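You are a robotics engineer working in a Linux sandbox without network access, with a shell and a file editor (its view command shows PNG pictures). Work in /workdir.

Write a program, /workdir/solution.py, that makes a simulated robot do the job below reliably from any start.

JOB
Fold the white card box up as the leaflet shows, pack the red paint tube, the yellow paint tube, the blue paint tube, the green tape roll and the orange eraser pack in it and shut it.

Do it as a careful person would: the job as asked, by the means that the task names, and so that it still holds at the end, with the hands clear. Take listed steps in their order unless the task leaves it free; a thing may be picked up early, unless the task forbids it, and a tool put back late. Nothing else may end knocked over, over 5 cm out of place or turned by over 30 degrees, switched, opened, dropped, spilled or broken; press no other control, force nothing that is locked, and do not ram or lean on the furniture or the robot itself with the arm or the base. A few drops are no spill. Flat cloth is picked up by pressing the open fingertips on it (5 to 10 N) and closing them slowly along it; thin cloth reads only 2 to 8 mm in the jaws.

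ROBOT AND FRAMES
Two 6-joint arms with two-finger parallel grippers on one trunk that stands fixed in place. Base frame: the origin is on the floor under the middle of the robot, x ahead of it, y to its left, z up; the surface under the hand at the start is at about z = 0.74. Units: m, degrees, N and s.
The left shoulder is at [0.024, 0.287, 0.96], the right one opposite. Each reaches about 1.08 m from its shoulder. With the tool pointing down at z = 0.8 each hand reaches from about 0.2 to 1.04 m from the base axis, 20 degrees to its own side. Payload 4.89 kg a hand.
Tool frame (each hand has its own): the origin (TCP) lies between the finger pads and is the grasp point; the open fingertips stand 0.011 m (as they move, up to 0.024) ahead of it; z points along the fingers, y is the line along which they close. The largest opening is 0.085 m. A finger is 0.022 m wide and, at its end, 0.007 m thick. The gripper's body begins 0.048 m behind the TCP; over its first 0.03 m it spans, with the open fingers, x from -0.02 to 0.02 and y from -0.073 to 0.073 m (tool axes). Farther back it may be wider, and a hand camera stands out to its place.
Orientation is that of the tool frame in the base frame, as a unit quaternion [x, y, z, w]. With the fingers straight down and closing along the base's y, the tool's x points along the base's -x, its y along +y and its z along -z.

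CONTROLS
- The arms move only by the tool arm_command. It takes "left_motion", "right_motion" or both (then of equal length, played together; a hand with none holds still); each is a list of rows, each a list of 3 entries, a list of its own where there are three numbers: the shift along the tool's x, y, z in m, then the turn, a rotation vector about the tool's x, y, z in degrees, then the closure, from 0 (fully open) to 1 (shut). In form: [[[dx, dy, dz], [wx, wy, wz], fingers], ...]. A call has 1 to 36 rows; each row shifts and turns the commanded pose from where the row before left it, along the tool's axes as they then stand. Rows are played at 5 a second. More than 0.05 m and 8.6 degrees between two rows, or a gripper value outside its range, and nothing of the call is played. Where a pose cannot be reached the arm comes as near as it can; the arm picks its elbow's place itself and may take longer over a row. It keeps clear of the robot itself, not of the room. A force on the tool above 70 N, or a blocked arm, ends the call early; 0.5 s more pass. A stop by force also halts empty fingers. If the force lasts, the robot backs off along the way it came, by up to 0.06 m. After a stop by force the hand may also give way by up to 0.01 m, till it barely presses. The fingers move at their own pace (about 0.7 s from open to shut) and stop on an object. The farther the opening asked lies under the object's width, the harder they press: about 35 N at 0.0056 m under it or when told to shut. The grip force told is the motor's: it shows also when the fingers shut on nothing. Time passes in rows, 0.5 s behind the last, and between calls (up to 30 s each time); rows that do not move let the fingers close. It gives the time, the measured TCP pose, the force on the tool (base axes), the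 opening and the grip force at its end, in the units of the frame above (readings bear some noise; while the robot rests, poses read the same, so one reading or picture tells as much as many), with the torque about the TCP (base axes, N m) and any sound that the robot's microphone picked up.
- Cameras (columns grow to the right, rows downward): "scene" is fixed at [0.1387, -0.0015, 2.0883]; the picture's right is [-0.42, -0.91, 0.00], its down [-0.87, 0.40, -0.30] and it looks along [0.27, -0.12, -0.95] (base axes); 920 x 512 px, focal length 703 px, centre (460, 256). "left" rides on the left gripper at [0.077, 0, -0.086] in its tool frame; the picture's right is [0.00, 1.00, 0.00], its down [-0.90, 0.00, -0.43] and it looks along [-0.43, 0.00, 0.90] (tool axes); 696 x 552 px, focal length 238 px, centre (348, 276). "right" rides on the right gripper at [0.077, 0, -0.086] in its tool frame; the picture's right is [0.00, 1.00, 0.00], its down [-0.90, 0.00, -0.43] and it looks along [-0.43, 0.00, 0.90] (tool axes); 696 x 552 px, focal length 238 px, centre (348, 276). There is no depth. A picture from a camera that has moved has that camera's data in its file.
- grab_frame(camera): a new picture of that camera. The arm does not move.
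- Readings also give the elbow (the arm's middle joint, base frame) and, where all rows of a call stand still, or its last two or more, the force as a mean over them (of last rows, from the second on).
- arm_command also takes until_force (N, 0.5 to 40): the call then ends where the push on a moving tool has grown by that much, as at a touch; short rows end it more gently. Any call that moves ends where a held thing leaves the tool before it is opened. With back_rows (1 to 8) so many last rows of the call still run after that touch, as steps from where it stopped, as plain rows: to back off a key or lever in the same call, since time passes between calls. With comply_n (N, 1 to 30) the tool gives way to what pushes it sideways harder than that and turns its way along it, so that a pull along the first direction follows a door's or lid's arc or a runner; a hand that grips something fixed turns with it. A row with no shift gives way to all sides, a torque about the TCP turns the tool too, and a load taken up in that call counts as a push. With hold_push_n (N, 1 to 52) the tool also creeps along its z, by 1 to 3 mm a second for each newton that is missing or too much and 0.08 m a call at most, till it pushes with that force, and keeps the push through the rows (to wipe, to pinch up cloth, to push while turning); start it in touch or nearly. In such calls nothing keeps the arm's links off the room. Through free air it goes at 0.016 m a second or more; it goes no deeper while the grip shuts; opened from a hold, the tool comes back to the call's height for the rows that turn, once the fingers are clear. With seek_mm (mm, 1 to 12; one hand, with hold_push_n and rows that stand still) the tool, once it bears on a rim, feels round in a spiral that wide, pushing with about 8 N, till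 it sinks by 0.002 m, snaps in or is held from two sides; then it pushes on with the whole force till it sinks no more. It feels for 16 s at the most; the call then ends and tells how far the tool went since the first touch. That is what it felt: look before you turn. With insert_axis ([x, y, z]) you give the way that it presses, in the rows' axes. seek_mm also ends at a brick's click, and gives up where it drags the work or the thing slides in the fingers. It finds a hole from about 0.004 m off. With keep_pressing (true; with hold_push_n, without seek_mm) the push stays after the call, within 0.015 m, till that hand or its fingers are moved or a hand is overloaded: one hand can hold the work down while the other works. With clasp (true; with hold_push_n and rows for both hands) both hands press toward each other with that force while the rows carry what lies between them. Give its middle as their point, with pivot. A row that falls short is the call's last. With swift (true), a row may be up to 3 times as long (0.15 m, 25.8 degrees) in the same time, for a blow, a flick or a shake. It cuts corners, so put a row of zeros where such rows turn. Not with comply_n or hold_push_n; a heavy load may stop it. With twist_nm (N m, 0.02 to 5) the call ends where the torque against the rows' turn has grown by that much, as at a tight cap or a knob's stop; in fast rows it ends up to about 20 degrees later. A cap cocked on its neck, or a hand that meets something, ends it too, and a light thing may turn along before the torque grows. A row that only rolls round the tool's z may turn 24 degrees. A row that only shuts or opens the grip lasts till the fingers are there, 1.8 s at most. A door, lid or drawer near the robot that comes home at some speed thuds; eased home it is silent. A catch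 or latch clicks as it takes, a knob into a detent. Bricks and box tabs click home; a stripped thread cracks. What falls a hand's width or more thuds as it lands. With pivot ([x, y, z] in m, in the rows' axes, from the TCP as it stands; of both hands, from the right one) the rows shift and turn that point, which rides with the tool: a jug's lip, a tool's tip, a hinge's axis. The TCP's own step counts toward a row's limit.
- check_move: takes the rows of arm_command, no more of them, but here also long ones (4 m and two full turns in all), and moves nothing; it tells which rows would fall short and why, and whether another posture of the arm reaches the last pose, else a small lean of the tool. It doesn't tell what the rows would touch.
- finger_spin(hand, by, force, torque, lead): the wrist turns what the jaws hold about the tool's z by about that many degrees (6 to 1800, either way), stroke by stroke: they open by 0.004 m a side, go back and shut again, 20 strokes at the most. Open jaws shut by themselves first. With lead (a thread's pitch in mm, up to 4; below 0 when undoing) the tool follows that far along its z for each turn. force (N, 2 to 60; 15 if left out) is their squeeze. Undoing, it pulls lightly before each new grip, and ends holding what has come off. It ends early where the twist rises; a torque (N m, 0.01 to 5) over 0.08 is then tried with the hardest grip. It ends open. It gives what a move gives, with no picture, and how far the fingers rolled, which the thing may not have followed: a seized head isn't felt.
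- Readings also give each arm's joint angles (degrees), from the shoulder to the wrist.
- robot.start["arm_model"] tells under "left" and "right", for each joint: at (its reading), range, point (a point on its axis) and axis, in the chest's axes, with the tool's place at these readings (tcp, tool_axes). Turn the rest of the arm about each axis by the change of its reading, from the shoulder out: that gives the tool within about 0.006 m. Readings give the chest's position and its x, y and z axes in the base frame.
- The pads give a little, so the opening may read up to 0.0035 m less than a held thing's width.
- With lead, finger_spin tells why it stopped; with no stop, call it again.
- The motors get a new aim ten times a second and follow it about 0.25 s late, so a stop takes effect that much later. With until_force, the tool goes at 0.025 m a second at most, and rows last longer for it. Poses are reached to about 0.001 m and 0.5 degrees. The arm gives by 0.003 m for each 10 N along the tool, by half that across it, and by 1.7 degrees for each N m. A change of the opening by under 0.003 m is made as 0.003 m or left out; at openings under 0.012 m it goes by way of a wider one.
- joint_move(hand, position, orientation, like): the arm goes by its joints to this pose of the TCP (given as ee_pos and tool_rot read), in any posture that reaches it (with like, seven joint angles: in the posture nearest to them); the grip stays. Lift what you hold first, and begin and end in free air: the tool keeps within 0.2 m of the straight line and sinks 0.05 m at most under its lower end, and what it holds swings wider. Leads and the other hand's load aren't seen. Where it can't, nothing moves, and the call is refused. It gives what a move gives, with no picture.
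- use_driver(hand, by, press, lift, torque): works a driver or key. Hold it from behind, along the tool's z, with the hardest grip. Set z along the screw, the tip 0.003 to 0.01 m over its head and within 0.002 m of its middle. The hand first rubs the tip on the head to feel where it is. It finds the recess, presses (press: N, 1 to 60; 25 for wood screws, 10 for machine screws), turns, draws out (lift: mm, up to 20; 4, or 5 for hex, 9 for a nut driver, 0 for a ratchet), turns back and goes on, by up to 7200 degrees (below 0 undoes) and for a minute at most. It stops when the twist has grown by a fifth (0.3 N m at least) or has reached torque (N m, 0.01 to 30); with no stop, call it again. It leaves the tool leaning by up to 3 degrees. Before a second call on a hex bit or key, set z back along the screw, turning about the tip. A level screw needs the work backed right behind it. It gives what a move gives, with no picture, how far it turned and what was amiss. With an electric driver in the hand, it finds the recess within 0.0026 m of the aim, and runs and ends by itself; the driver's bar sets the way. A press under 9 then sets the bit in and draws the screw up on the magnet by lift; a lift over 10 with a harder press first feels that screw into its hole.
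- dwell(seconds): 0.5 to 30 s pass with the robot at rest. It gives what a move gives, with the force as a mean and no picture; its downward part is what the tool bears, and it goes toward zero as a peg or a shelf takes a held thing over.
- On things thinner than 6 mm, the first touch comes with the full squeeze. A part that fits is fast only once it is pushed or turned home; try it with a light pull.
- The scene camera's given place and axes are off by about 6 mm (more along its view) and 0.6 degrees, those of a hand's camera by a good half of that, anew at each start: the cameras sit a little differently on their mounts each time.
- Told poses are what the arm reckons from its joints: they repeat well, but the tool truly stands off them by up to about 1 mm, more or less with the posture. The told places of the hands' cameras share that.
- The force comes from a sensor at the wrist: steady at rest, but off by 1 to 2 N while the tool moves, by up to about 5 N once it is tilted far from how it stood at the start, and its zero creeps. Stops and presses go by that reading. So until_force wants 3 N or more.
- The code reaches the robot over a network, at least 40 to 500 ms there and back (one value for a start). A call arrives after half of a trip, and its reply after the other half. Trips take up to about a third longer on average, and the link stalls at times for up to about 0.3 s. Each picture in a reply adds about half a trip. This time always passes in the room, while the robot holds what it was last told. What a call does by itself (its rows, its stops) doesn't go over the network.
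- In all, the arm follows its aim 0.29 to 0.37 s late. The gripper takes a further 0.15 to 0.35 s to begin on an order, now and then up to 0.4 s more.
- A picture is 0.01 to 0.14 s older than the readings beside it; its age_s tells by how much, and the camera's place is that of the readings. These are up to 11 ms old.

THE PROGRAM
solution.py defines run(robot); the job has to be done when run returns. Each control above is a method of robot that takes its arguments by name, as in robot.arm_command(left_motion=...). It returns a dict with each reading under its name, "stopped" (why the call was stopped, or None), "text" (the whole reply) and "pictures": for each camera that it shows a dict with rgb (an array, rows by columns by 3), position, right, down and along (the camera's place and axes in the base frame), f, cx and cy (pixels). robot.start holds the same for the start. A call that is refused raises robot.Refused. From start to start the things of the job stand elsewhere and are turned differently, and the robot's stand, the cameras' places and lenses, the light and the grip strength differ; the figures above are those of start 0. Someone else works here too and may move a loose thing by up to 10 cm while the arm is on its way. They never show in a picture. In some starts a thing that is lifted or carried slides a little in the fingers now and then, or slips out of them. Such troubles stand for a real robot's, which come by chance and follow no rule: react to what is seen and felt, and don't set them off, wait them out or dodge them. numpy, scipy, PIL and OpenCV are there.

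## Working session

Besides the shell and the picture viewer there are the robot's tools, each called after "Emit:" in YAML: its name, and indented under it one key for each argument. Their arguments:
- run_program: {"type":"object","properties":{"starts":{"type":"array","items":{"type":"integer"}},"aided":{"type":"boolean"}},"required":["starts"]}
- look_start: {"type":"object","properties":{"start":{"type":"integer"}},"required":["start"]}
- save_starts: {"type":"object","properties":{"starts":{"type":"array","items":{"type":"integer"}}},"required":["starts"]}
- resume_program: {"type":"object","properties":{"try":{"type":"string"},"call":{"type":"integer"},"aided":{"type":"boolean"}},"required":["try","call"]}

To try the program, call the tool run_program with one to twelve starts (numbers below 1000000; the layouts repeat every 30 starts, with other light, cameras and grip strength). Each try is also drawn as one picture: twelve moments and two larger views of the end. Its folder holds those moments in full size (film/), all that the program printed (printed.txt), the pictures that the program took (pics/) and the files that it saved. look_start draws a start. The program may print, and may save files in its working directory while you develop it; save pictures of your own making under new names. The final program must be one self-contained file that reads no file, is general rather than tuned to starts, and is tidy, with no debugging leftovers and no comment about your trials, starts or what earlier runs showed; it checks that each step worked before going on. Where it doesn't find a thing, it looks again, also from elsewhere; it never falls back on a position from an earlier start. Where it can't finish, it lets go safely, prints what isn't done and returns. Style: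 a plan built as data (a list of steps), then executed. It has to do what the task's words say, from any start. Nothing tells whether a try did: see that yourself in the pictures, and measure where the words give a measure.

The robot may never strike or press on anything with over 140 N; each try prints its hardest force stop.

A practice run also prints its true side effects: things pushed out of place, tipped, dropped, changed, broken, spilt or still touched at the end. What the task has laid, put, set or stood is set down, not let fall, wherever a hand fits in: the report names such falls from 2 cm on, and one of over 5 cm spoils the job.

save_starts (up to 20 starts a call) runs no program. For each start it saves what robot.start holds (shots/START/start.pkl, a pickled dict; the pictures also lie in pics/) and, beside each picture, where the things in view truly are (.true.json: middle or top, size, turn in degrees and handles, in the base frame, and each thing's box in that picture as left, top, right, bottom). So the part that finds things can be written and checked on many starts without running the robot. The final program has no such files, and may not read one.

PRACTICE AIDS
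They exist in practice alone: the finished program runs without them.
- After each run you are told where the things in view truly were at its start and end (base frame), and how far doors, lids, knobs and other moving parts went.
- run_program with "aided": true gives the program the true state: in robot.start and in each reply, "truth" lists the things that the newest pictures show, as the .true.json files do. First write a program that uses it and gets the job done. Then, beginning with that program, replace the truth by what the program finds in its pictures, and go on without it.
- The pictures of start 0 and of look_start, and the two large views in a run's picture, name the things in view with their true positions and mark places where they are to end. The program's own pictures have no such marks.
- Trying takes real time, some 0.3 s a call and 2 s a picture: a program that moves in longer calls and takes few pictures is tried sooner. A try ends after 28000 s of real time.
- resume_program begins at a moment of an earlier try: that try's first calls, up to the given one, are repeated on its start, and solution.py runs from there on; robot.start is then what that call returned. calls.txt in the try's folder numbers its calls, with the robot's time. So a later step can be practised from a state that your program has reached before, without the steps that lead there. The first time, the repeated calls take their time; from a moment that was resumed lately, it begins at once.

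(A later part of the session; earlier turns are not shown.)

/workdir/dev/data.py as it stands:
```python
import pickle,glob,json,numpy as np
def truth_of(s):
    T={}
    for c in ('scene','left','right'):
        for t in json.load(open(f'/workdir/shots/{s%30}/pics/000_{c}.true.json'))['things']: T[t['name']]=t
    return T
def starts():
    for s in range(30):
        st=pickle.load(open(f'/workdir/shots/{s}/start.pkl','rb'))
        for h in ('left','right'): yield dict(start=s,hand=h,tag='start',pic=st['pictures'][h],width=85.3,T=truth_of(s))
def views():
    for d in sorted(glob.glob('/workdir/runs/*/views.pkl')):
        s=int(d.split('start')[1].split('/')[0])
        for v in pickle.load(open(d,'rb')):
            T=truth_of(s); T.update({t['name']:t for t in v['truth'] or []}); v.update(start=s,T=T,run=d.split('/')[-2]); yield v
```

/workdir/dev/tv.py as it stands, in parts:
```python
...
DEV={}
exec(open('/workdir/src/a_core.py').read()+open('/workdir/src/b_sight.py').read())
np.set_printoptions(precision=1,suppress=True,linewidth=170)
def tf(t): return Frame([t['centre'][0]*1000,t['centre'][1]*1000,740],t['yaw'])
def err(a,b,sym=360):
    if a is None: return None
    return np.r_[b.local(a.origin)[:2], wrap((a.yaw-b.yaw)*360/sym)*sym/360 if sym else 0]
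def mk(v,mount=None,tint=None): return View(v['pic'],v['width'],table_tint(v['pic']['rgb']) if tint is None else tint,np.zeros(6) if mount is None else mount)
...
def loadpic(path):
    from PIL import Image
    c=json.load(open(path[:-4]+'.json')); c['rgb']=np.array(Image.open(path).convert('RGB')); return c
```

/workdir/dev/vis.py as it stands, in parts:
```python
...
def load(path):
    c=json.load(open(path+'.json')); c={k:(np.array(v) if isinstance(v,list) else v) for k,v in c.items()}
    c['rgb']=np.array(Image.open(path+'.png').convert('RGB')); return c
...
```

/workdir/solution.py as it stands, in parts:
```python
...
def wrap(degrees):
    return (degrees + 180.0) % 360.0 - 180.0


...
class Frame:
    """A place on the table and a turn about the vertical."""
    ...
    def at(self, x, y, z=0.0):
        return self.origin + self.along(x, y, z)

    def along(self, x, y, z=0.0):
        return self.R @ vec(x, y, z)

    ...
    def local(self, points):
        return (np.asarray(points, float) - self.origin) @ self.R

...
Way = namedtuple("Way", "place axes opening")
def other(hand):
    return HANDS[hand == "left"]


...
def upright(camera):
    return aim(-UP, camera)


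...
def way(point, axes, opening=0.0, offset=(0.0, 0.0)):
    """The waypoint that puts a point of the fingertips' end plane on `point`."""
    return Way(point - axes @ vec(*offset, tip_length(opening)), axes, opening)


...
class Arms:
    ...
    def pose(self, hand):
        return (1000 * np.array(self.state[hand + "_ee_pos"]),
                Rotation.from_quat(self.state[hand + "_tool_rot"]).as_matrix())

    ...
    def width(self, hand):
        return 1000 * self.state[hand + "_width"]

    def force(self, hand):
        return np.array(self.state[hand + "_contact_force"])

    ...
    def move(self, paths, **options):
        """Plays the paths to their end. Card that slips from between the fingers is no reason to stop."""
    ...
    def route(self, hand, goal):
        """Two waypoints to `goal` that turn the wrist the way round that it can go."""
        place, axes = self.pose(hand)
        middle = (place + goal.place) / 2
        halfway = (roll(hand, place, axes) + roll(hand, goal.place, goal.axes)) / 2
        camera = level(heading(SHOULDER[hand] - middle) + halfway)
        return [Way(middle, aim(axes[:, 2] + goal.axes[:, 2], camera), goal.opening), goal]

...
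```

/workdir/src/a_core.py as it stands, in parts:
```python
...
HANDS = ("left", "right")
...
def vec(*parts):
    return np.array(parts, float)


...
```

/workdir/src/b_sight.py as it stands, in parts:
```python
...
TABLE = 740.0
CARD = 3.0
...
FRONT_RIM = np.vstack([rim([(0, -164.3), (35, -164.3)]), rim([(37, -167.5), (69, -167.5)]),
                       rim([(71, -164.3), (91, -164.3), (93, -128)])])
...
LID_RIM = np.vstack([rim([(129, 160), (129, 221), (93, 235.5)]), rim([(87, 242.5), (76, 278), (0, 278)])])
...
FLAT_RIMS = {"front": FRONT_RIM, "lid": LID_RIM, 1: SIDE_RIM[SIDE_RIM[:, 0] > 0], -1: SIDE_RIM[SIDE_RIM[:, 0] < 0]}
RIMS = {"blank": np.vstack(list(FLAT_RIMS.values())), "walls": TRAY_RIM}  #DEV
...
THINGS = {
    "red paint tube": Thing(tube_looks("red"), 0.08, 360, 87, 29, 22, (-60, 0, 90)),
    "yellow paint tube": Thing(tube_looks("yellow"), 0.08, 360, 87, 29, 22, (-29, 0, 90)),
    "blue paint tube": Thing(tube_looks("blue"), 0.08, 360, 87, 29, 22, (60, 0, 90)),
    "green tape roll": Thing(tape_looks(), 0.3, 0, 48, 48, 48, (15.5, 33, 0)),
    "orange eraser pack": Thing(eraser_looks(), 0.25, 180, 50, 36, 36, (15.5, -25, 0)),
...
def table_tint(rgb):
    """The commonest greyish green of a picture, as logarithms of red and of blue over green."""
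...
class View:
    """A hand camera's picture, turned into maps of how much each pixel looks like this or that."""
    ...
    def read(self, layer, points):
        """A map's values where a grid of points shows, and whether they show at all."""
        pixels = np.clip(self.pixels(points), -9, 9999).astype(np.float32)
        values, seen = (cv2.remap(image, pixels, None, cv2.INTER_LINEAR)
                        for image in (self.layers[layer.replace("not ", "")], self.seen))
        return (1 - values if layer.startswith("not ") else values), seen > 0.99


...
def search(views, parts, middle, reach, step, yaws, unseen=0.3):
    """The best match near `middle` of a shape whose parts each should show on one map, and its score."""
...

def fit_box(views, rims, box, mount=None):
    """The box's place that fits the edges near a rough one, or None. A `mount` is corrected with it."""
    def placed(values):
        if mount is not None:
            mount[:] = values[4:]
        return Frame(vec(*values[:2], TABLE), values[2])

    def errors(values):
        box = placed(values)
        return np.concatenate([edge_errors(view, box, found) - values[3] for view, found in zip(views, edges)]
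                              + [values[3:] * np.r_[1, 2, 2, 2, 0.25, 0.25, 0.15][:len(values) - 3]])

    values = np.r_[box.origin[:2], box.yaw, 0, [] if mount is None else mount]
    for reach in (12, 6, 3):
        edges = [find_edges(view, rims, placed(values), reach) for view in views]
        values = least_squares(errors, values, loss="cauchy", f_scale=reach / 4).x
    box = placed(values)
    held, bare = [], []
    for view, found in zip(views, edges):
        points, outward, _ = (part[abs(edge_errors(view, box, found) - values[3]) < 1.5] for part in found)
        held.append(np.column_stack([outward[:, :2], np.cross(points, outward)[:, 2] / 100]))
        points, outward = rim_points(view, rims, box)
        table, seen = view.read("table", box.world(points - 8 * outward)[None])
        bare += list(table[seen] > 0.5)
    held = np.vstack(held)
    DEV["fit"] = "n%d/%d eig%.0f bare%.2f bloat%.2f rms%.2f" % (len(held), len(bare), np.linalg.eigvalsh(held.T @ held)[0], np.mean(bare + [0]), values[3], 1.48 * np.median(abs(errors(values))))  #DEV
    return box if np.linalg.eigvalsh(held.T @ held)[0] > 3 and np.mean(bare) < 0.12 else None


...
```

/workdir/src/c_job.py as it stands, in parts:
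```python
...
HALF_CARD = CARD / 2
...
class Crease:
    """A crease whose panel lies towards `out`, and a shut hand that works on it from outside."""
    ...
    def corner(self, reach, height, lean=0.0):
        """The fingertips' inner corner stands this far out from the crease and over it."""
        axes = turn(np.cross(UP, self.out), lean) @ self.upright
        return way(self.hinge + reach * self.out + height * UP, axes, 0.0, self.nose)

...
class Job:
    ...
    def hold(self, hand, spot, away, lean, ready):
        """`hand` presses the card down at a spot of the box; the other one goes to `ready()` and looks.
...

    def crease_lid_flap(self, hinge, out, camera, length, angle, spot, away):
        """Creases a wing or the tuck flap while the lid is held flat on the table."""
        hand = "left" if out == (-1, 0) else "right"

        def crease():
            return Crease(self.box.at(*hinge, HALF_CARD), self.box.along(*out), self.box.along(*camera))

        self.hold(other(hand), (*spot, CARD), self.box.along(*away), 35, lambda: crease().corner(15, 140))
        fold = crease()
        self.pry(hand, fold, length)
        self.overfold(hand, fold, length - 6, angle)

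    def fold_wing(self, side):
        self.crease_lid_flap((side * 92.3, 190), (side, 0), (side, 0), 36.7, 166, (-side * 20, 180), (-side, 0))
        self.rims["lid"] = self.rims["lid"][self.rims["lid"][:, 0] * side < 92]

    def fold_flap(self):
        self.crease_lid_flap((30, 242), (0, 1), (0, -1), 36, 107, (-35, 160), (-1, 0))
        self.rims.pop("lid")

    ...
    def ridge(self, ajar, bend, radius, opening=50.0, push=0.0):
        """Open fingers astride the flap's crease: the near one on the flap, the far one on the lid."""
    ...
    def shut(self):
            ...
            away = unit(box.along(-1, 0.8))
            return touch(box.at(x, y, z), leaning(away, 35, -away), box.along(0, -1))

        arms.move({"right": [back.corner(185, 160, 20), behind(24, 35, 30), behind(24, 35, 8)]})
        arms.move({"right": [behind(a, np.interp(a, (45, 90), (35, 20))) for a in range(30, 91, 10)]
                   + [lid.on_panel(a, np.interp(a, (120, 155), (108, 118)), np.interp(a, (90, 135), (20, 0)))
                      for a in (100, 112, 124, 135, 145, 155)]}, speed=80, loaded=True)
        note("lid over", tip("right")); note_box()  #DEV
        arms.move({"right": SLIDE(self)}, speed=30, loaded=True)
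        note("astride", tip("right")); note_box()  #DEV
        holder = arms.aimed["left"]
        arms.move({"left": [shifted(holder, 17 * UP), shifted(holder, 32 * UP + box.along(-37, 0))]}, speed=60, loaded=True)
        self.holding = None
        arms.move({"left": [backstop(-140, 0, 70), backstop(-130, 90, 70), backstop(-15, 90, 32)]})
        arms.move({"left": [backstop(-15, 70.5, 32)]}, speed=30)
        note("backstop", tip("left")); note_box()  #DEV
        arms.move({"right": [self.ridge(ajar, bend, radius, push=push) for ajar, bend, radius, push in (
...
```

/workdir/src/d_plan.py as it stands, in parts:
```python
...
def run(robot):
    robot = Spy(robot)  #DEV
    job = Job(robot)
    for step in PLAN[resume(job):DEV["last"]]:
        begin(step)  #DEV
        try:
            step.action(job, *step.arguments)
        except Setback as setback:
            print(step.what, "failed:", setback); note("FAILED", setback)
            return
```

```bash
cd /workdir; sed -n 355,378p runs/039_start8/solution.py; grep -n "def hold" -A14 runs/027_start8/solution.py | tail -6; grep -n "J.flap\|\.flap(" runs/022_start8/solution.py runs/031_start8/solution.py runs/032_start8/solution.py; sed -n '/^def run/,$p' runs/021_start8/solution.py | head -30
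```

```text
        show(self.arms, "rest")  #DEV
def run(robot):
    J=Job(robot); arms=a=J.arms
    box=J.box=Box([440.5,21,740.],-91)
    a.opening={'left':0.0,'right':0.0}; hand='right'; W=50
    axes=lambda lean: turn(box.along(1,0),lean)@aim(-UP,box.along(1,0))
    def ridge(g,phi,r,w=W,push=0):
        H=vec(69-128.2*cos(g),46.3+128.2*sin(g)); d=vec(-cos(g-phi),sin(g-phi)); n=vec(d[1],-d[0])
        P=H+r*d+HALF_CARD*n+(push,0)
        lean=np.degrees(np.arcsin((r*sin(phi)+HALF_CARD*(1-cos(phi)))/W))-g if r>0 else 0
        return way(box.at(0,*P),axes(lean),w,(0,w/2))
    DEV['log']=False
    a.move({hand:[ridge(27,58,-1,w) for w in np.linspace(0,W,8)]+[ridge(27,58,-1)]*2+[ridge(27,58,23)]},speed=40); snap(a,'on flap',('right',))
    p,R=a.pose('left')
    away=unit(box.along(-1,0.8)); RA=aim(-sin(35)*away-cos(35)*UP,-away)
    stop=lambda y,z,x=-15: way(box.at(x,y,z),RA,0,np.sign(RA.T@box.along(0,-1))[:2]*(HALF_TIP,FINGER))
    a.move({'left':[(p+8*UP,R,0)]},speed=60); devlog(a,['left'],True); show(a,'holder off')
    a.move({'left':[(p+12*UP+box.along(-35,0),R,0)]},speed=60); show(a,'holder off')
    a.move({'left':[stop(0,70,-140),stop(90,70,-130),stop(90,32)]})
    a.move({'left':[stop(70.5,32)]},speed=30); show(a,'behind')
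    DEV['log']=True
    for g,phi,r,push in ((25,85,23,3),(23,103,22,5),(20,106,22,5),(16,104,22,5),(13,101,21,5)):
        a.move({hand:[ridge(g,phi,r,push=push)]},speed=30,loaded=True); snap(a,(g,phi),('right',))
    p,R,w=ridge(13,101,21,push=3); rear=p+R@vec(0,-W/2,tip_length(W))
228-        arms.move({hand: [way(spot - 6 * UP, R, 0, HEEL)]}, speed=30)
229-
230-    def feel_edge(self, hand, crease, length):
231-        """Slides a fingertip along the table against the panel's edge and moves the hinge to suit."""
232-        arms = self.arms
233-        arms.move({hand: [crease.corner(length + 7, 60), crease.corner(length + 7, 5)]})
runs/022_start8/solution.py:354:    J.flap((92.3,190),(1,0),(1,0),36.7,166,'right',(-20,180),None)
runs/022_start8/solution.py:355:    J.flap((-92.3,190),(-1,0),(-1,0),36.7,166,'left',(20,180),None)
runs/022_start8/solution.py:356:    J.flap((20,242),(0,1),(1,0),36.5,178,'right',(-35,160),(-1,-0.2))
def run(robot):
    J=Job(robot); arms=a=J.arms
    box=J.box=Box([534.5,-16.,740.],-93.0)
    a.opening={'left':0.0,'right':9.0}; hand='right'; x=24
    R=aim(-UP,box.along(1,0))
    jaws = lambda pad, z, w: way(box.at(x, pad - w / 2, z), R, w)
    for w,z in ((5.5,16),(5.5,13),(5.5,10),(5.5,7)):
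        arms.move({hand: [jaws(-66 + w/2, z, w)] * 4}, speed=30, loaded=True)
        show(arms, w); print(arms.state[hand + "_finger_force"], a.state['text'][:200] if 'time'!=a.state['text'][:4] else '')
    snap(a,'pinched')
    arms.move({hand: [jaws(-70.5 + 9+6, 13, 21)] * 3}, speed=30, loaded=True)
    show(a,'open')
    arms.move({hand: [jaws(-70.5 + 9+6, 100, 21)]},loaded=True)
    snap(a,'free')
    at=lambda z: way(box.at(x,-65,z),R,0)
    a.move({hand:[at(70)]*4}); a.move({hand:[at(54)]})
    for z in (47,44,41):
        a.move({hand:[at(z)]},speed=15,loaded=True); show(a,z)
    a.move({hand:[at(100)]},loaded=True)
    snap(a,'free')
```

```bash
cd /workdir; python3 - <<'E'
p='src/c_job.py'; s=open(p).read()
s=s.replace('''        arms.move({"right": SLIDE(self)}, speed=30, loaded=True)''','''        arms.move({"right": [self.ridge(27, 58, -1, opening) for opening in (*np.linspace(0, 50, 8), 50, 50)]
                   + [self.ridge(27, 58, 23)]}, speed=40, loaded=True)''')
s=s.replace('''        arms.move({hand: [crease.corner(length + 7, 60), crease.corner(length + 7, 5)]})''','''        arms.move({hand: arms.route(hand, crease.corner(length + 7, 90)) + [crease.corner(length + 7, 5)]})''')
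s=s.replace('''        self.hold(other(hand), (*spot, CARD), self.box.along(*away), 35, lambda: crease().corner(15, 140))
        fold = crease()
''','''        self.hold(other(hand), (*spot, CARD), self.box.along(-side, 0), 35,
                  lambda: way(self.box.at(side * 110, 170, 140), upright(self.box.along(side, 0))))
        fold = Crease(self.box.at(*hinge, HALF_CARD), self.box.along(*out), self.box.along(*camera))
''')
s=s.replace('''        hand = "left" if out == (-1, 0) else "right"

        def crease():
            return Crease(self.box.at(*hinge, HALF_CARD), self.box.along(*out), self.box.along(*camera))

''','''        side = np.sign(hinge[0])
        hand = "right" if side > 0 else "left"
''').replace("length, angle, spot, away):","length, angle, spot):").replace("(-side * 20, 180), (-side, 0))","(-side * 20, 180))").replace("(-35, 160), (-1, 0))","(-35, 160))")
open(p,'w').write(s)
E
cat > src/z_dev.py <<'E'


# ---- development only
import pickle, base64
np.set_printoptions(precision=1, suppress=True, linewidth=200)
DEV = {"job": None, "truth": {}, "seen": [], "n": 0, "t": 0, "last": None, "resume": None, "states": {}, "fit": "", "score": 0}
LOG = open("log.txt", "w", buffering=1)
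class Spy:
    def __init__(s, robot):
        s.r = robot; s.start = robot.start; s.eat(robot.start)
    def eat(s, rep):
        DEV["seen"] = [t["name"] for t in rep.get("truth") or []]
        DEV["truth"].update({t["name"]: t for t in rep.get("truth") or []}); DEV["t"] = rep.get("time", DEV["t"])
        txt = rep.get("text") or ""
        extra = " ".join(l for l in txt.split("\n") if any(k in l for k in ("heard", "short by")))[:200]
        if rep.get("stopped") or extra: note("!!", (rep.get("stopped") or "")[:150], extra)
        return rep
    def __getattr__(s, k):
        f = getattr(s.r, k)
        if k == "Refused": return f
        def g(**kw):
            DEV["n"] += 1
            return s.eat(f(**kw))
        return g
def note(*a): print(f"[{DEV['n']}]", *a, file=LOG)
def _f(v): return "(" + " ".join(f"{x:.1f}" for x in v) + ")"
def _tf(t): return Frame([t["centre"][0] * 1000, t["centre"][1] * 1000, TABLE], t["yaw"])
def tip(h):
    J = DEV["job"]; a = J.arms
    return f"{h[0]} tip{_f(J.box.local(a.tip(h)))} e{_f(J.box.R.T @ (a.pose(h)[0] - a.aimed[h].place))} F{_f(J.box.R.T @ a.force(h))} w{a.width(h):.1f}"
def note_box():
    J = DEV["job"]; t = DEV["truth"].get("white card box")
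    if not t or "white card box" not in DEV["seen"] and not DEV["seen"]: return print("      box", _f([*J.box.origin[:2], J.box.yaw]), file=LOG)
    b = _tf(t)
    print("      true", _f([*J.box.local(b.origin)[:2], wrap(b.yaw - J.box.yaw)]) if "white card box" in DEV["seen"] else "?", "tilt%s" % t["tilt"] if t["tilt"] else "", " ".join(
        "".join(w[0] for w in n[15:].split()) + "=%.0f" % DEV["truth"][n]["now"] for n in sorted(DEV["seen"])
        if "now" in DEV["truth"][n] and n.startswith("white") and abs(DEV["truth"][n]["now"]) > 0.5), file=LOG)
def note_thing(name, place, tag=""):
    t = DEV["truth"].get(name) if name in DEV["seen"] else None; sym = THINGS[name].symmetry
    e = "" if not (t and place) else _f([*place.local(_tf(t).origin)[:2], wrap((t["yaw"] - place.yaw) * 360 / sym) * sym / 360 if sym else 0]) + f" z{t['foot_top_z'][0]*1000-740:.0f} tilt{t['tilt']}"
    print("      ", name[:3], tag, place and _f([*place.origin[:2], place.yaw]), "%.2f" % DEV["score"], "true", e, file=LOG)
def begin(step):
    J = DEV["job"]; k = PLAN.index(step)
    print(f"== {k} {step.what} @call {DEV['n']} t={DEV['t']:.0f}", file=LOG)
    d = {a: b for a, b in J.__dict__.items() if a not in ("robot", "arms")}
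    enc = lambda v: ("F", v.origin, v.yaw) if isinstance(v, Frame) else {a: enc(b) for a, b in v.items()} if isinstance(v, dict) else v
    DEV["states"].setdefault(k, pickle.dumps((DEV["n"], enc(d), {h: tuple(w) for h, w in J.arms.aimed.items()})))
    pickle.dump(DEV["states"], open("states.pkl", "wb"))
def resume(J):
    if not DEV["resume"]: return 0
    k, blob = DEV["resume"]; DEV["n"], d, aimed = pickle.loads(base64.b64decode(blob))
    dec = lambda v: Frame(*v[1:]) if isinstance(v, tuple) and v and isinstance(v[0], str) and v[0] == "F" else {a: dec(b) for a, b in v.items()} if isinstance(v, dict) else v
    J.__dict__.update(dec(d)); J.arms.aimed = {h: Way(*w) for h, w in aimed.items()}
    return k
E
cat > src/build.py <<'E'
"""build.py [final] [last=K] [from=RUNPREFIX:K]  -> /workdir/solution.py"""
import sys,glob,pickle,base64,re
a=dict(x.split('=') if '=' in x else (x,1) for x in sys.argv[1:])
s=''.join(open(f'/workdir/src/{n}.py').read() for n in ('a_core','b_sight','c_job','d_plan'))
if 'final' in a:
    s=''.join(l for l in s.splitlines(True) if not l.rstrip().endswith('#DEV'))
    s=s.replace('PLAN[resume(job):DEV["last"]]','PLAN')
    assert 'DEV' not in s and not re.search(r'\bnote(_\w+)?\(',s)
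else:
    s+=open('/workdir/src/z_dev.py').read()
    if 'last' in a: s+=f'DEV["last"]={a["last"]}\n'
    if 'from' in a:
        r,k=a['from'].split(':'); d=glob.glob(f'/workdir/runs/{r}*')[0]; blob=pickle.load(open(d+'/states.pkl','rb'))[int(k)]
        s+=f'DEV["resume"]=({k},{base64.b64encode(blob)!r})\n'; print('resume',d.split('/')[-1],'call',pickle.loads(blob)[0])
open('/workdir/solution.py','w').write(s); compile(s,'solution.py','exec')
E
python3 src/build.py
python3 -m pyflakes solution.py 2>/dev/null | head
```

```text
(no output)
```

Emit:
run_program:
  starts: [8]
  aided: true

```text
start 8: the program ran to its end; ended at 244 s after 109 calls; force stops 0; side effects: kit box is still touched; picture: runs/043_start8/film.png
truly, at the start (base frame, m): white card box middle [0.532, -0.016, 0.741], turned -93.0 degrees; red paint tube middle [0.536, 0.268, 0.75], turned 150.0 degrees; white card box inside top [0.533, -0.016, 0.743], turned -93.0 degrees; yellow paint tube middle [0.399, 0.303, 0.75], turned -117.0 degrees; blue paint tube middle [0.766, 0.25, 0.75], turned 175.0 degrees; green tape roll middle [0.626, -0.249, 0.749], turned -163.0 degrees; orange eraser pack middle [0.704, -0.205, 0.749], turned 163.0 degrees; brass post bar middle [0.642, 0.412, 0.778], turned -90.0 degrees; leather washer middle [0.585, 0.412, 0.758], turned 90.0 degrees; white card box right lid wing middle [0.707, -0.134, 0.741], turned to 0.0 degrees (shut 90.0, open 0.0); white card box right back ear middle [0.617, -0.14, 0.741], turned to 0.0 degrees (shut 90.0, open 0.0); leather washer middle [0.535, 0.412, 0.758], turned 90.0 degrees; fittings board middle [0.545, 0.412, 0.749], turned -90.0 degrees; white card box left back ear middle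 [0.629, 0.098, 0.741], turned to 0.0 degrees (shut 90.0, open 0.0); brass thumb nut middle [0.485, 0.412, 0.754], turned 90.0 degrees; white card box left side middle [0.538, 0.103, 0.741], turned to 0.0 degrees (shut 90.0, open 0.0)
truly, at the end (base frame, m): white card box middle [0.55, -0.016, 0.741], turned -93.0 degrees; red paint tube middle [0.536, 0.268, 0.75], turned 150.0 degrees; white card box inside top [0.551, -0.016, 0.743], turned -93.0 degrees; yellow paint tube middle [0.399, 0.303, 0.75], turned -117.0 degrees; blue paint tube middle [0.766, 0.25, 0.75], turned 175.0 degrees; green tape roll middle [0.626, -0.249, 0.749], turned -163.0 degrees; orange eraser pack middle [0.704, -0.205, 0.749], turned 163.0 degrees; white card box right side middle [0.544, -0.115, 0.764], turned to 82.8 degrees (shut 90.0, open 0.0); white card box right back ear middle [0.609, -0.094, 0.767], turned to 94.0 degrees (shut 90.0, open 0.0); white card box right front ear middle [0.479, -0.083, 0.767], turned to 88.4 degrees (shut 90.0, open 0.0); white card box back wall middle [0.641, -0.021, 0.741], turned to 0.0 degrees (shut 90.0, open 0.0); white card box left front ear middle [0.488, 0.058, 0.767], turned to 89.8 degrees (shut 90.0, open 0.0); white card box front wall middle [0.458, -0.011, 0.742], turned to 0.1 degrees (shut 90.0, open 0.0); white card box left back ear middle [0.618, 0.054, 0.767], turned to 94.6 degrees (shut 90.0, open 0.0); white card box wall top middle [0.432, -0.009, 0.742], turned to 0.3 degrees (shut 90.0, open 0.0); white card box left side middle [0.556, 0.083, 0.764], turned to 83.4 degrees (shut 90.0, open 0.0)
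truly, parts that move: white card box right lid wing turns from 90 (shut) to 0 (open) degrees: 0 at the start, 0 to 0 on the way, 0 at the end; white card box right back ear turns from 90 (shut) to 0 (open) degrees: 0 at the start, -67.5 to 160.6 on the way, 94 at the end; white card box left back ear turns from 90 (shut) to 0 (open) degrees: 0 at the start, -69 to 161.6 on the way, 94.6 at the end; white card box left side turns from 90 (shut) to 0 (open) degrees: 0 at the start, 0 to 157.7 on the way, 83.4 at the end; white card box right side turns from 90 (shut) to 0 (open) degrees: 0 at the start, 0 to 157.3 on the way, 82.8 at the end; white card box right front ear turns from 90 (shut) to 0 (open) degrees: -0 at the start, -67.5 to 151.7 on the way, 88.4 at the end; white card box front wall turns from 90 (shut) to 0 (open) degrees: -0 at the start, -0 to 0.4 on the way, 0.1 at the end; white card box back wall turns from 90 (shut) to 0 (open) degrees: -0 at the start, -0 to -0 on the way, 0 at the end
fold and lock the front wall failed: the tabs did not click into their slots
```

```bash
cd /workdir; cat runs/043*/log.txt | cut -c1-150
```

```text
== 0 find the box and the things @call 0 t=0
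[3] survey [ 353.6 -351.5  873.6  384.5]
      true (0.5 -1.6 0.0)  
       red  (536.6 269.5 150.0) 0.73 true (-0.2 1.6 0.0) z0 tilt0
       yel  (402.6 302.5 240.0) 0.73 true (1.3 -3.4 3.0) z0 tilt0
       blu  (770.6 249.5 176.0) 0.73 true (4.6 -0.2 -1.0) z0 tilt0
       gre  (624.6 -246.5 0.0) 0.73 true (1.4 -2.5 0.0) z0 tilt0
       ora  (700.6 -203.5 162.0) 0.73 true (-3.7 0.3 1.0) z0 tilt0
== 1 set up the left camera @call 3 t=3
[9] mount left [0.15, 0.2, -0.64, -1.36, 2.57, -2.0] n489/503 eig182 bare0.00 bloat0.11 rms0.27
      true (-1.5 -1.3 -0.6)  
== 2 set up the right camera @call 9 t=14
[15] mount right [0.34, -0.19, 0.21, 1.55, 2.17, -7.07] n500/508 eig190 bare0.00 bloat0.16 rms0.28
      true (0.0 0.5 0.2)  
== 3 clear the way for folding @call 15 t=24
== 4 stand the first side up @call 15 t=24
[17] sight right n138/137 eig53 bare0.00 bloat-0.38 rms0.27
      true (-0.5 -0.2 0.2)  
[19] hold left l tip(-16.0 0.2 8.7) e(-0.2 0.0 11.2) F(-3.1 -5.0 30.4) w0.0
[20] sight right n137/137 eig52 bare0.00 bloat-0.45 rms0.29
      true (0.4 -0.0 0.2)  
[22] feel 3.5 r tip(152.1 0.2 0.0) e(2.9 0.2 0.5) F(11.0 -0.4 2.1) w0.0
[22] hinge [95.9  0.   1.5]
[23] first r tip(146.7 0.3 16.9) e(4.8 0.3 0.5) F(15.6 0.1 1.6) w0.0
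      true (-1.6 -0.1 0.2)  rs=24
[25] second r tip(137.1 0.3 25.1) e(0.7 0.4 -0.5) F(3.8 0.1 -2.6) w0.0
      true (-1.6 -0.1 0.2)  rs=44
[27] over r tip(71.2 0.6 17.3) e(0.9 0.5 2.3) F(4.6 1.1 5.6) w0.0
      true (-1.6 -0.1 0.2)  rbe=-68 rfe=-68 rs=157
[29] resistance 7.5
      true (-1.6 -0.1 0.2)  rbe=-36 rfe=-36 rs=92
== 5 make room for the other folds @call 29 t=58
[32] sight right n115/124 eig47 bare0.00 bloat-0.13 rms0.22
      true (-0.3 -0.3 0.2)  rbe=-36 rfe=-36 rs=92
[35] pinch r tip(95.5 0.2 29.4) e(-0.1 0.2 -0.5) F(-0.1 0.1 -0.2) w2.8
[38] sight right n115/124 eig47 bare0.00 bloat0.01 rms0.24
      true (-0.4 -0.2 0.7)  rbe=-36 rfe=-36 rs=90
== 6 stand the second side up @call 38 t=72
[40] sight left n136/135 eig52 bare0.00 bloat0.51 rms0.29
      true (-3.0 -4.0 -0.2)  rbe=-36 rfe=-36 rs=90
[42] hold right r tip(16.4 0.6 8.7) e(0.6 0.3 11.2) F(1.9 -7.1 30.4) w0.0
[43] sight left n135/135 eig52 bare0.00 bloat0.27 rms0.28
      true (-1.9 -2.8 -0.1)  rbe=-36 rfe=-36 rs=90
[45] feel 3.5 l tip(-153.8 -0.4 0.1) e(-4.4 -0.4 0.6) F(-14.5 0.6 2.9) w0.0
[45] hinge [-97.4   0.    1.5]
[46] first l tip(-148.2 -0.4 17.0) e(-4.8 -0.4 0.6) F(-15.9 1.0 1.5) w0.0
      true (0.0 -1.7 -0.1)  ls=24 rbe=-36 rfe=-36 rs=90
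[48] second l tip(-138.7 0.2 24.1) e(-0.7 0.4 -1.5) F(-4.2 1.1 -2.4) w0.0
      true (0.0 -1.7 -0.1)  ls=44 rbe=-36 rfe=-36 rs=90
[50] over l tip(-72.7 0.6 17.0) e(-0.9 0.5 2.0) F(-6.3 0.2 6.0) w0.0
      true (0.0 -1.7 -0.1)  lbe=-69 lfe=-69 ls=158 rbe=-36 rfe=-36 rs=90
[52] resistance 7.9
      true (0.0 -1.7 -0.1)  lbe=-38 lfe=-38 ls=92 rbe=-36 rfe=-36 rs=90
== 7 fold the second side's back ear in @call 52 t=106
[57] ear l tip(-75.5 39.2 20.7) e(-0.5 0.5 0.0) F(0.2 0.8 -0.3) w0.0
      true (0.0 -1.7 -0.1)  lbe=162 lfe=-38 ls=84 rbe=-36 rfe=-36 rs=90
[59] resistance 0.28 [0.3 0.3 0.1]
      true (0.0 -1.7 -0.1)  lbe=95 ls=84 rbe=-36 rfe=-36 rs=90
== 8 fold the second side's front ear in @call 59 t=124
[64] ear l tip(-71.1 -42.8 21.0) e(0.0 -0.3 -0.2) F(0.1 -0.8 0.1) w0.0
      true (-1.0 -0.8 -0.1)  lbe=95 lfe=153 ls=85 rbe=-36 rfe=-36 rs=90
[66] resistance 0.36 [ 0.4 -1.2  1. ]
      true (-1.0 -0.8 -0.1)  lbe=95 lfe=90 ls=83 rbe=-36 rfe=-36 rs=90
== 9 fold the first side's back ear in @call 66 t=144
[69] sight right n95/97 eig26 bare0.00 bloat-0.11 rms0.29
      true (0.5 -0.3 0.4)  lbe=95 lfe=90 ls=83 rbe=-36 rs=90
[71] hold left l tip(-15.9 0.0 8.8) e(-0.2 -0.1 11.3) F(1.7 -5.2 28.8) w0.0
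[72] sight right n96/97 eig27 bare0.00 bloat-0.30 rms0.30
      true (0.9 -0.6 0.4)  lbe=95 lfe=90 ls=83 rbe=-36 rs=90
[75] ear r tip(74.6 38.9 20.4) e(-0.2 0.2 -0.3) F(-0.1 0.6 -0.4) w0.0
      true (0.9 -0.6 0.4)  lbe=95 lfe=90 ls=83 rbe=161 rfe=-36 rs=84
[77] resistance 0.64 [-0.6  0.7  0.5]
      true (0.9 -0.6 0.4)  lbe=95 lfe=90 ls=83 rbe=94 rs=83
== 10 fold the first side's front ear in @call 77 t=169
[82] ear r tip(71.0 -43.4 20.8) e(-0.2 -0.7 -0.4) F(-0.5 -0.1 -0.3) w0.0
      true (-0.2 0.3 0.4)  lbe=95 lfe=90 ls=83 rbe=94 rfe=151 rs=83
[84] resistance 1.01 [-1.   0.1  0.2]
      true (-0.2 0.3 0.4)  lbe=95 lfe=90 ls=83 rbe=94 rfe=88 rs=83
== 11 fold and lock the front wall @call 84 t=188
[87] sight left n55/60 eig15 bare0.00 bloat0.56 rms0.20
      true (0.6 -1.9 -0.4)  lbe=95 lfe=90 rbe=94 rfe=88 rs=83
[89] hold right r tip(38.3 0.3 6.8) e(0.2 -0.5 11.1) F(5.3 -9.4 31.7) w0.0
[90] sight left n42/60 eig12 bare0.00 bloat0.67 rms0.29
      true (0.6 -1.8 -0.5)  lbe=95 lfe=90 ls=83 rbe=94 rfe=88 rs=83
[92] feel 3.5 l tip(-24.1 -169.5 0.1) e(-0.1 -1.8 0.6) F(-1.8 -7.6 3.5) w0.0
[92] hinge [-24.  -67.3   1.5]
[93] first l tip(-24.1 -154.3 41.9) e(-0.1 1.0 -0.0) F(-0.3 -0.5 -0.3) w0.0
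      true (-0.6 1.1 -0.5)  lbe=95 lfe=90 rbe=94 rfe=88 rs=83
[95] second l tip(-23.5 -135.8 65.9) e(0.4 0.2 -0.1) F(0.4 -0.8 -0.3) w0.0
      true (-0.6 1.1 -0.5)  lbe=95 lfe=90 rbe=94 rfe=88 rs=83
[96] front up l tip(-23.7 -74.9 80.4) e(0.2 0.6 0.0) F(-0.1 -0.7 -0.1) w0.0
      true (-0.6 1.1 -0.5)  lbe=95 lfe=90 rbe=94 rfe=88 rs=83
[97] rolled l tip(-23.8 -38.0 56.8) e(0.0 0.2 0.8) F(-0.2 -0.9 2.7) w0.0
      true (-0.6 2.1 -0.5)  lbe=95 lfe=90 ls=83 rbe=94 rfe=88 rs=83
[98] straddled l tip(-23.7 -53.9 12.1) e(0.3 0.0 0.1) F(-0.2 0.2 -0.1) w30.1
      true (-0.6 2.1 -0.5)  lfe=90 ls=83 rbe=94 rfe=88 rs=83
[99] closing l tip(-23.9 -55.7 12.4) e(0.1 0.2 0.4) F(-0.4 0.4 -0.3) w25.9
      true (-0.6 2.1 -0.5)  lfe=90 ls=83 rbe=94 rfe=88 rs=83
[100] closing l tip(-24.1 -57.3 13.4) e(-0.1 0.6 -0.1) F(-0.5 0.3 -0.6) w22.0
      true (-0.6 2.1 -0.5)  lfe=90 ls=83 rbe=94 rfe=88 rs=83
[101] closing l tip(-24.2 -59.4 15.4) e(-0.2 0.5 -0.1) F(0.1 0.6 -0.8) w17.8
      true (-0.6 2.1 -0.5)  lfe=90 ls=83 rbe=94 rfe=88 rs=83
[102] closing l tip(-23.6 -61.0 16.9) e(0.3 0.4 -0.0) F(-0.2 0.3 -0.4) w14.7
      true (-0.6 2.1 -0.5)  lfe=90 ls=83 rbe=94 rfe=88 rs=83
[103] closing l tip(-24.0 -62.6 18.1) e(-0.1 0.2 0.1) F(-0.0 0.7 -0.5) w11.9
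      true (-0.6 2.1 -0.5)  lfe=90 ls=83 rbe=94 rfe=88 rs=83
[104] closing l tip(-23.4 -64.1 17.9) e(0.6 0.2 -0.1) F(-0.0 0.6 -0.4) w8.8
      true (-0.6 2.1 -0.5)  lfe=90 ls=83 rbe=94 rfe=88 rs=83
[105] pushed l tip(-23.7 -63.7 6.7) e(0.2 0.6 -0.3) F(-0.6 -0.4 -0.1) w5.9
      true (-0.6 2.1 -0.5)  lfe=90 ls=83 rbe=94 rfe=88 rs=83
[107] pressed l tip(-23.7 -62.8 40.7) e(0.3 0.4 -0.3) F(-0.5 0.3 0.1) w0.0
      true (-0.6 2.1 -0.5)  lfe=90 ls=83 rbe=94 rfe=88 rs=83
[108] pressed l tip(-24.3 -62.6 38.0) e(-0.3 0.6 0.0) F(-0.3 -0.0 0.5) w0.0
      true (-0.6 2.1 -0.5)  lfe=90 ls=83 rbe=94 rfe=88 rs=83
[109] FAILED the tabs did not click into their slots
```

```bash
cd /workdir; head -22 runs/018*/printed.txt | cut -c1-150; grep -n "def pry" -A20 runs/018*/solution.py | grep -v DEV; grep -n "def front" -A10 runs/018*/solution.py; grep -h "first\|ajar\|second\|^\[" runs/02[4-6]*/printed.txt | cut -c1-130 | head -30
```

```text
[1] t=132 l tip(-15.7 -0.8 101.6) e(-0.4 -0.1 -8.7) F(0.4 0.2 0.1) w0.0 | r tip(73.4 -89.6 106.1) e(0.0 -0.2 0.0) F(0.1 0.0 -0.3) w0.0  
[2] t=135 l tip(-37.9 1.1 16.0) e(0.3 0.5 -0.7) F(-0.8 0.9 -0.2) w0.0 | r tip(24.4 -177.5 101.9) e(0.4 -0.6 0.4) F(0.3 0.8 -0.6) w0.0  
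[3] t=136 l tip(-38.1 1.3 7.2) e(0.2 0.6 8.6) F(-2.8 -5.2 20.4) w0.0  
   (5)  box [0.534, -0.016, 0.741] -93.0 0 lbe=94 lfe=89 ls=83 rbe=95 rfe=90
[6] t=138 r tip(23.8 -176.8 6.8) e(-0.2 0.6 -0.7) F(0.3 0.2 0.1) w0.0  
[7] t=141 r tip(23.8 -168.2 8.1) e(-0.3 -1.0 0.2) F(1.0 -2.2 -1.0) w0.0  
   (7) first box [0.535, -0.016, 0.741] -93.0 0 fw=4 iw=1 lbe=94 lfe=89 ls=83 rbe=95 rfe=90 wt=2
[8] t=142 r tip(24.3 -176.2 3.4) e(0.3 -1.0 0.9) F(0.3 0.3 -0.3) w0.0  
   (8) ajar box [0.535, -0.016, 0.741] -93.0 0 fw=1 iw=1 lbe=94 lfe=89 ls=83 rbe=95 rfe=90 wt=1
[9] t=147 r tip(23.7 -137.7 65.2) e(-0.2 0.3 -0.7) F(-0.5 -1.8 -1.3) w0.0  
   (9) second box [0.535, -0.016, 0.741] -93.0 0 fw=40 iw=7 lbe=94 lfe=89 ls=83 rbe=95 rfe=90 wt=8
[10] t=148 r tip(23.3 -126.5 69.8) e(-0.6 -0.2 1.2) F(2.4 -5.9 3.9) w0.0  
   (10) 55 box [0.535, -0.016, 0.741] -93.0 0 fw=45 iw=9 lbe=94 lfe=89 ls=83 rbe=95 rfe=90 wt=10
[11] t=149 r tip(23.4 -116.4 73.5) e(-0.6 -0.8 2.7) F(0.4 -7.1 7.2) w0.0  
   (11) 62 box [0.535, -0.016, 0.741] -93.0 0 fw=45 iw=14 lbe=94 lfe=89 ls=83 rbe=95 rfe=90 wt=20
[12] t=150 r tip(23.3 -104.9 75.3) e(-0.7 -0.4 1.6) F(1.5 -4.7 4.5) w0.0  
   (12) 70 box [0.535, -0.016, 0.741] -93.0 0 fw=45 iw=14 lbe=94 lfe=89 ls=83 rbe=95 rfe=90 wt=34
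[13] t=152 r tip(23.4 -90.7 79.7) e(-0.6 0.6 0.9) F(0.1 -3.4 2.3) w0.0  
   (13) 80 box [0.535, -0.016, 0.741] -93.0 0 fw=54 iw=12 lbe=94 lfe=89 ls=83 rbe=95 rfe=90 wt=39
[14] t=153 r tip(23.1 -77.1 81.0) e(-0.8 0.4 0.7) F(-0.3 -3.1 3.0) w0.0  
   (14) 90 box [0.535, -0.016, 0.741] -93.0 0 fw=64 iw=12 lbe=94 lfe=89 ls=83 rbe=95 rfe=90 wt=39
   (16)  box [0.535, -0.016, 0.741] -93.0 0 fw=64 iw=12 lbe=94 lfe=89 ls=83 rbe=95 rfe=90 wt=39
230:    def pry(self, hand, crease, length, top=45, preload=3.0):
231-        """Raises a flat panel by its edge: a small lift leaves it ajar, a second one gets under it."""
232-        arms = self.arms
233-        radius = length - preload
234-        engage = [crease.corner(length + 5, 2), crease.corner(length + 4, -2), crease.corner(radius, -2)]
235-        arms.move({hand: [crease.corner(length + 6, 60), crease.corner(length + 6, 6)]})
236-        first = np.degrees(9.0 / length)
237-        arc = [crease.on_panel(a, radius, a) for a in np.linspace(0, first, 5)[1:]]
238-        arms.move({hand: engage + arc}, speed=20)
240-        arms.move({hand: arc[-2::-1] + [crease.corner(length + 4, 1)]}, speed=25, loaded=True)
242-        arc = [crease.on_panel(a, radius, min(a, 20)) for a in np.arange(3, top + 1, 3)]
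243-        arms.move({hand: engage[1:] + arc}, speed=25)
245-
246-    def overfold(self, hand, crease, radius, angle, seconds=6):
247-        arms = self.arms
248-        arc = [crease.on_panel(a, radius, np.clip(160 - a, 0, 20)) for a in np.linspace(70, angle, 12)]
249-        arms.move({hand: arc}, speed=40, loaded=True)
297:    def front(self):
298-        arms, box = self.arms, self.box
299-        hand, x = "right", 24
300-        crease = Crease(box.at(x, -69, HALF_CARD), box.along(0, -1), box.along(1, 0))
301-        self.hold(other(hand), (-42, 10), crease.corner(101, 100), (-0.4, 1), 25)
302-        snap(self.arms)  #DEV
303-        self.pry(hand, crease, 95.3, top=48, preload=4.0)
304-        for a, r in ((55, 86), (62, 82), (70, 80), (80, 80), (90, 80)):
305-            arms.move({hand: [crease.on_panel(a, r, 20 if a < 80 else 10)]}, speed=40, loaded=True)
306-            show(arms, a)  #DEV
307-        snap(self.arms)  #DEV
   (4) first box [0.441, 0.021, 0.742] -91.0 0 iw=94 lbe=94 llw=96 ls=90 lf=12 rbe=95 rlw=96 rs=91
   (5) ajar box [0.441, 0.021, 0.742] -91.0 0 iw=94 lbe=94 llw=96 ls=90 rbe=95 rlw=96 rs=91
   (6) second box [0.441, 0.021, 0.742] -91.0 0 iw=94 lbe=94 llw=96 ls=90 rbe=95 rlw=96 rs=91
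[7] t=291 r tip(19.5 217.8 4.3) e(-0.4 -0.1 0.3) F(0.2 -0.0 -0.1) w0.0  
[8] t=298 r tip(19.5 217.8 4.4) e(-0.4 -0.1 0.4) F(0.2 -0.1 -0.3) w0.0  
[12] t=310 l tip(-45.1 -66.7 19.2) e(-0.2 -0.6 -0.8) F(-0.3 -0.1 1.5) w9.5  
[16] t=311 r tip(19.9 256.9 6.0) e(0.0 -0.3 -0.5) F(0.8 -0.1 0.3) w0.0  
[17] t=313 r tip(20.0 248.7 2.8) e(0.0 1.8 3.3) F(0.4 2.6 4.0) w0.0  
[18] t=314 r tip(19.9 244.8 2.9) e(-0.1 1.0 3.4) F(0.9 3.0 4.7) w0.0  
[19] t=315 r tip(19.8 242.7 2.7) e(-0.2 1.8 3.2) F(0.7 3.3 4.9) w0.0  
[20] t=316 r tip(20.0 239.8 3.0) e(0.0 1.9 3.5) F(0.2 3.3 4.8) w0.0  
   (4) first box [0.441, 0.02, 0.742] -90.0 0 iw=94 lbe=94 llw=96 ls=90 rbe=95 rlw=96 rs=91
[4] t=282 r tip(19.9 279.5 9.4) e(-0.1 0.4 0.6) F(0.4 0.3 -0.6) w0.0  
   (5) ajar box [0.441, 0.02, 0.742] -90.0 0 iw=94 lbe=94 llw=96 ls=90 rbe=95 rlw=96 rs=91
   (6) second box [0.441, 0.021, 0.742] -91.0 0 iw=94 lbe=94 llw=96 ls=90 rbe=95 rlw=96 rs=91
[6] t=289 r tip(19.8 272.2 21.3) e(-0.3 0.1 0.2) F(0.4 0.3 -0.4) w0.0  
[7] t=292 r tip(20.5 217.9 3.6) e(0.5 -0.6 -0.4) F(0.5 -0.0 0.1) w0.0  
[8] t=299 r tip(20.5 218.0 3.5) e(0.5 -0.5 -0.5) F(0.4 -0.0 0.4) w0.0  
[12] t=309 l tip(-45.8 -66.8 20.0) e(-0.8 -0.7 0.0) F(0.0 0.1 0.9) w9.5  
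[16] t=310 r tip(19.6 257.3 6.6) e(-0.3 0.2 0.1) F(1.0 0.3 0.2) w0.0  
[17] t=312 r tip(19.2 249.0 2.8) e(-0.9 2.1 3.3) F(1.2 3.6 6.0) w0.0  
[18] t=313 r tip(19.4 246.3 2.7) e(-0.7 2.4 3.2) F(1.0 3.8 5.7) w0.0  
[19] t=314 r tip(19.5 243.2 2.8) e(-0.5 2.3 3.3) F(0.5 4.1 6.3) w0.0  
[20] t=315 r tip(19.7 240.1 3.0) e(-0.3 2.2 3.5) F(0.3 4.0 6.3) w0.0  
(1, 0) 3.5 0 hinge 241.2 F 9.2 up 0.0 ajar 0.0 flat 0.0 [ 0.   0.1 -0.4]
(1, 0) 3.5 10 hinge 240.4 F 8.1 up 0.0 ajar 0.0 flat 0.0 [0.  0.4 0.1]
(1, 0) 5.5 0 hinge 240.0 F 12.3 up 13.8 ajar 0.0 flat 0.0 [ 0.5  9.  -1.9]
(0, -1) 1.5 0 hinge 240.1 F 6.3 up 0.8 ajar 0.8 flat 0.0 [ 0.1 -0.  -0.2]
(0, -1) 2.5 0 hinge 239.7 F 9.1 up 0.0 ajar 0.0 flat 0.0 [ 0.   0.4 -0.6]
(0, -1) 3.5 0 hinge 239.3 F 9.5 up 13.3 ajar 0.0 flat 0.0 [-0.2  8.4 -2.2]
```

```bash
cd /workdir; ls runs/043*/pics | grep png | tr '\n' ' '; sed -i 's/np.r_\[1, 2, 2, 2, 0.25, 0.25, 0.15\]\[:len(values) - 3\]/STIFFNESS[:len(values) - 3]/' src/b_sight.py
python3 - <<'E'
p='/workdir/src/b_sight.py'; s=open(p).read()
s=s.replace('''def fit_box(''','''# How firmly the fit holds to zero the edges' common outward shift and a camera's turn and shift.
STIFFNESS = vec(1, 2, 2, 2, 0.25, 0.25, 0.15)


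def fit_box(''')
open(p,'w').write(s)
E
cat > /tmp/t9.py <<'E'
exec(open('/workdir/dev/tv.py').read())
import os
f=lambda e: 'None' if e is None else '(%.1f %.1f %.1f)'%tuple(e)
P=sorted(glob.glob('runs/043*/pics/*.png')); L=[p for p in P if 'left' in p]; R=[p for p in P if 'right' in p]
VV=list(views())
for st in ((1,2,2,2,.25,.25,.15),(1,5,5,5,.5,.5,.25),(1,4,4,12,.4,.4,.2)):
    STIFFNESS[:]=st; print(st)
    for ps,later in ((L,(('040',(550,-16),(-1,)),('043',(550,-17),(-1,)),('087',(550,-16),()))),(R,(('017',(532,-16),(1,-1)),('069',(550,-16),())))):
        ps=[p for p in ps if not os.path.basename(p).startswith('000')]
        m=np.zeros(6); pics=[loadpic(p) for p in ps]; tint=table_tint(pics[0]['rgb']); V=[View(p,0,tint,m) for p in pics]
        tb=Frame([532,-16,740],-93); b=fit_box(V[1:4],RIMS['blank'],tb,m); o=[np.round(m,2).tolist(),f(err(b,tb))]
        for n,xy,sides in later:
            v=[v for v,p in zip(V,ps) if os.path.basename(p).startswith(n)][0]; tb=Frame([*xy,740],-93)
            o.append(f(err(fit_box([v],np.vstack([FRONT_RIM,LID_RIM]+[FLAT_RIMS[k] for k in sides]),tb),tb)))
        print('  ',*o)
    d=[]
    for s in (9,10,11,16,21,29):
        V=[v for v in VV if v['start']==s]; tb=tf(V[0]['T']['white card box']); e=[]
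        for h in HANDS:
            m=np.zeros(6); cv=[mk(v,m) for v in V if v['hand']==h]; bb=fit_box(cv[1:],RIMS['blank'],tb,m); e.append(err(bb,tb))
        d.append(np.r_[e[0],e[1],e[0]-e[1]])
    print('   rms',np.round(np.sqrt(np.mean(np.square(d),0)),2).tolist())
E
python3 /tmp/t9.py
```

```text
000_left.png 000_right.png 000_scene.png 002_left.png 003_right.png 006_left.png 008_left.png 011_left.png 013_right.png 016_right.png 018_right.png 021_right.png 024_right.png 040_right.png 048_right.png 050_left.png 054_left.png 089_right.png 092_right.png 111_left.png 114_left.png (1, 2, 2, 2, 0.25, 0.25, 0.15)Traceback (most recent call last):
  File "/tmp/t9.py", line 13, in <module>
    v=[v for v,p in zip(V,ps) if os.path.basename(p).startswith(n)][0]; tb=Frame([*xy,740],-93)
      ~~~~~~~~~~~~~~~~~~~~~~~~~~~~~~~~~~~~~~~~~~~~~~~~~~~~~~~~~~~~~^^^
IndexError: list index out of range
```

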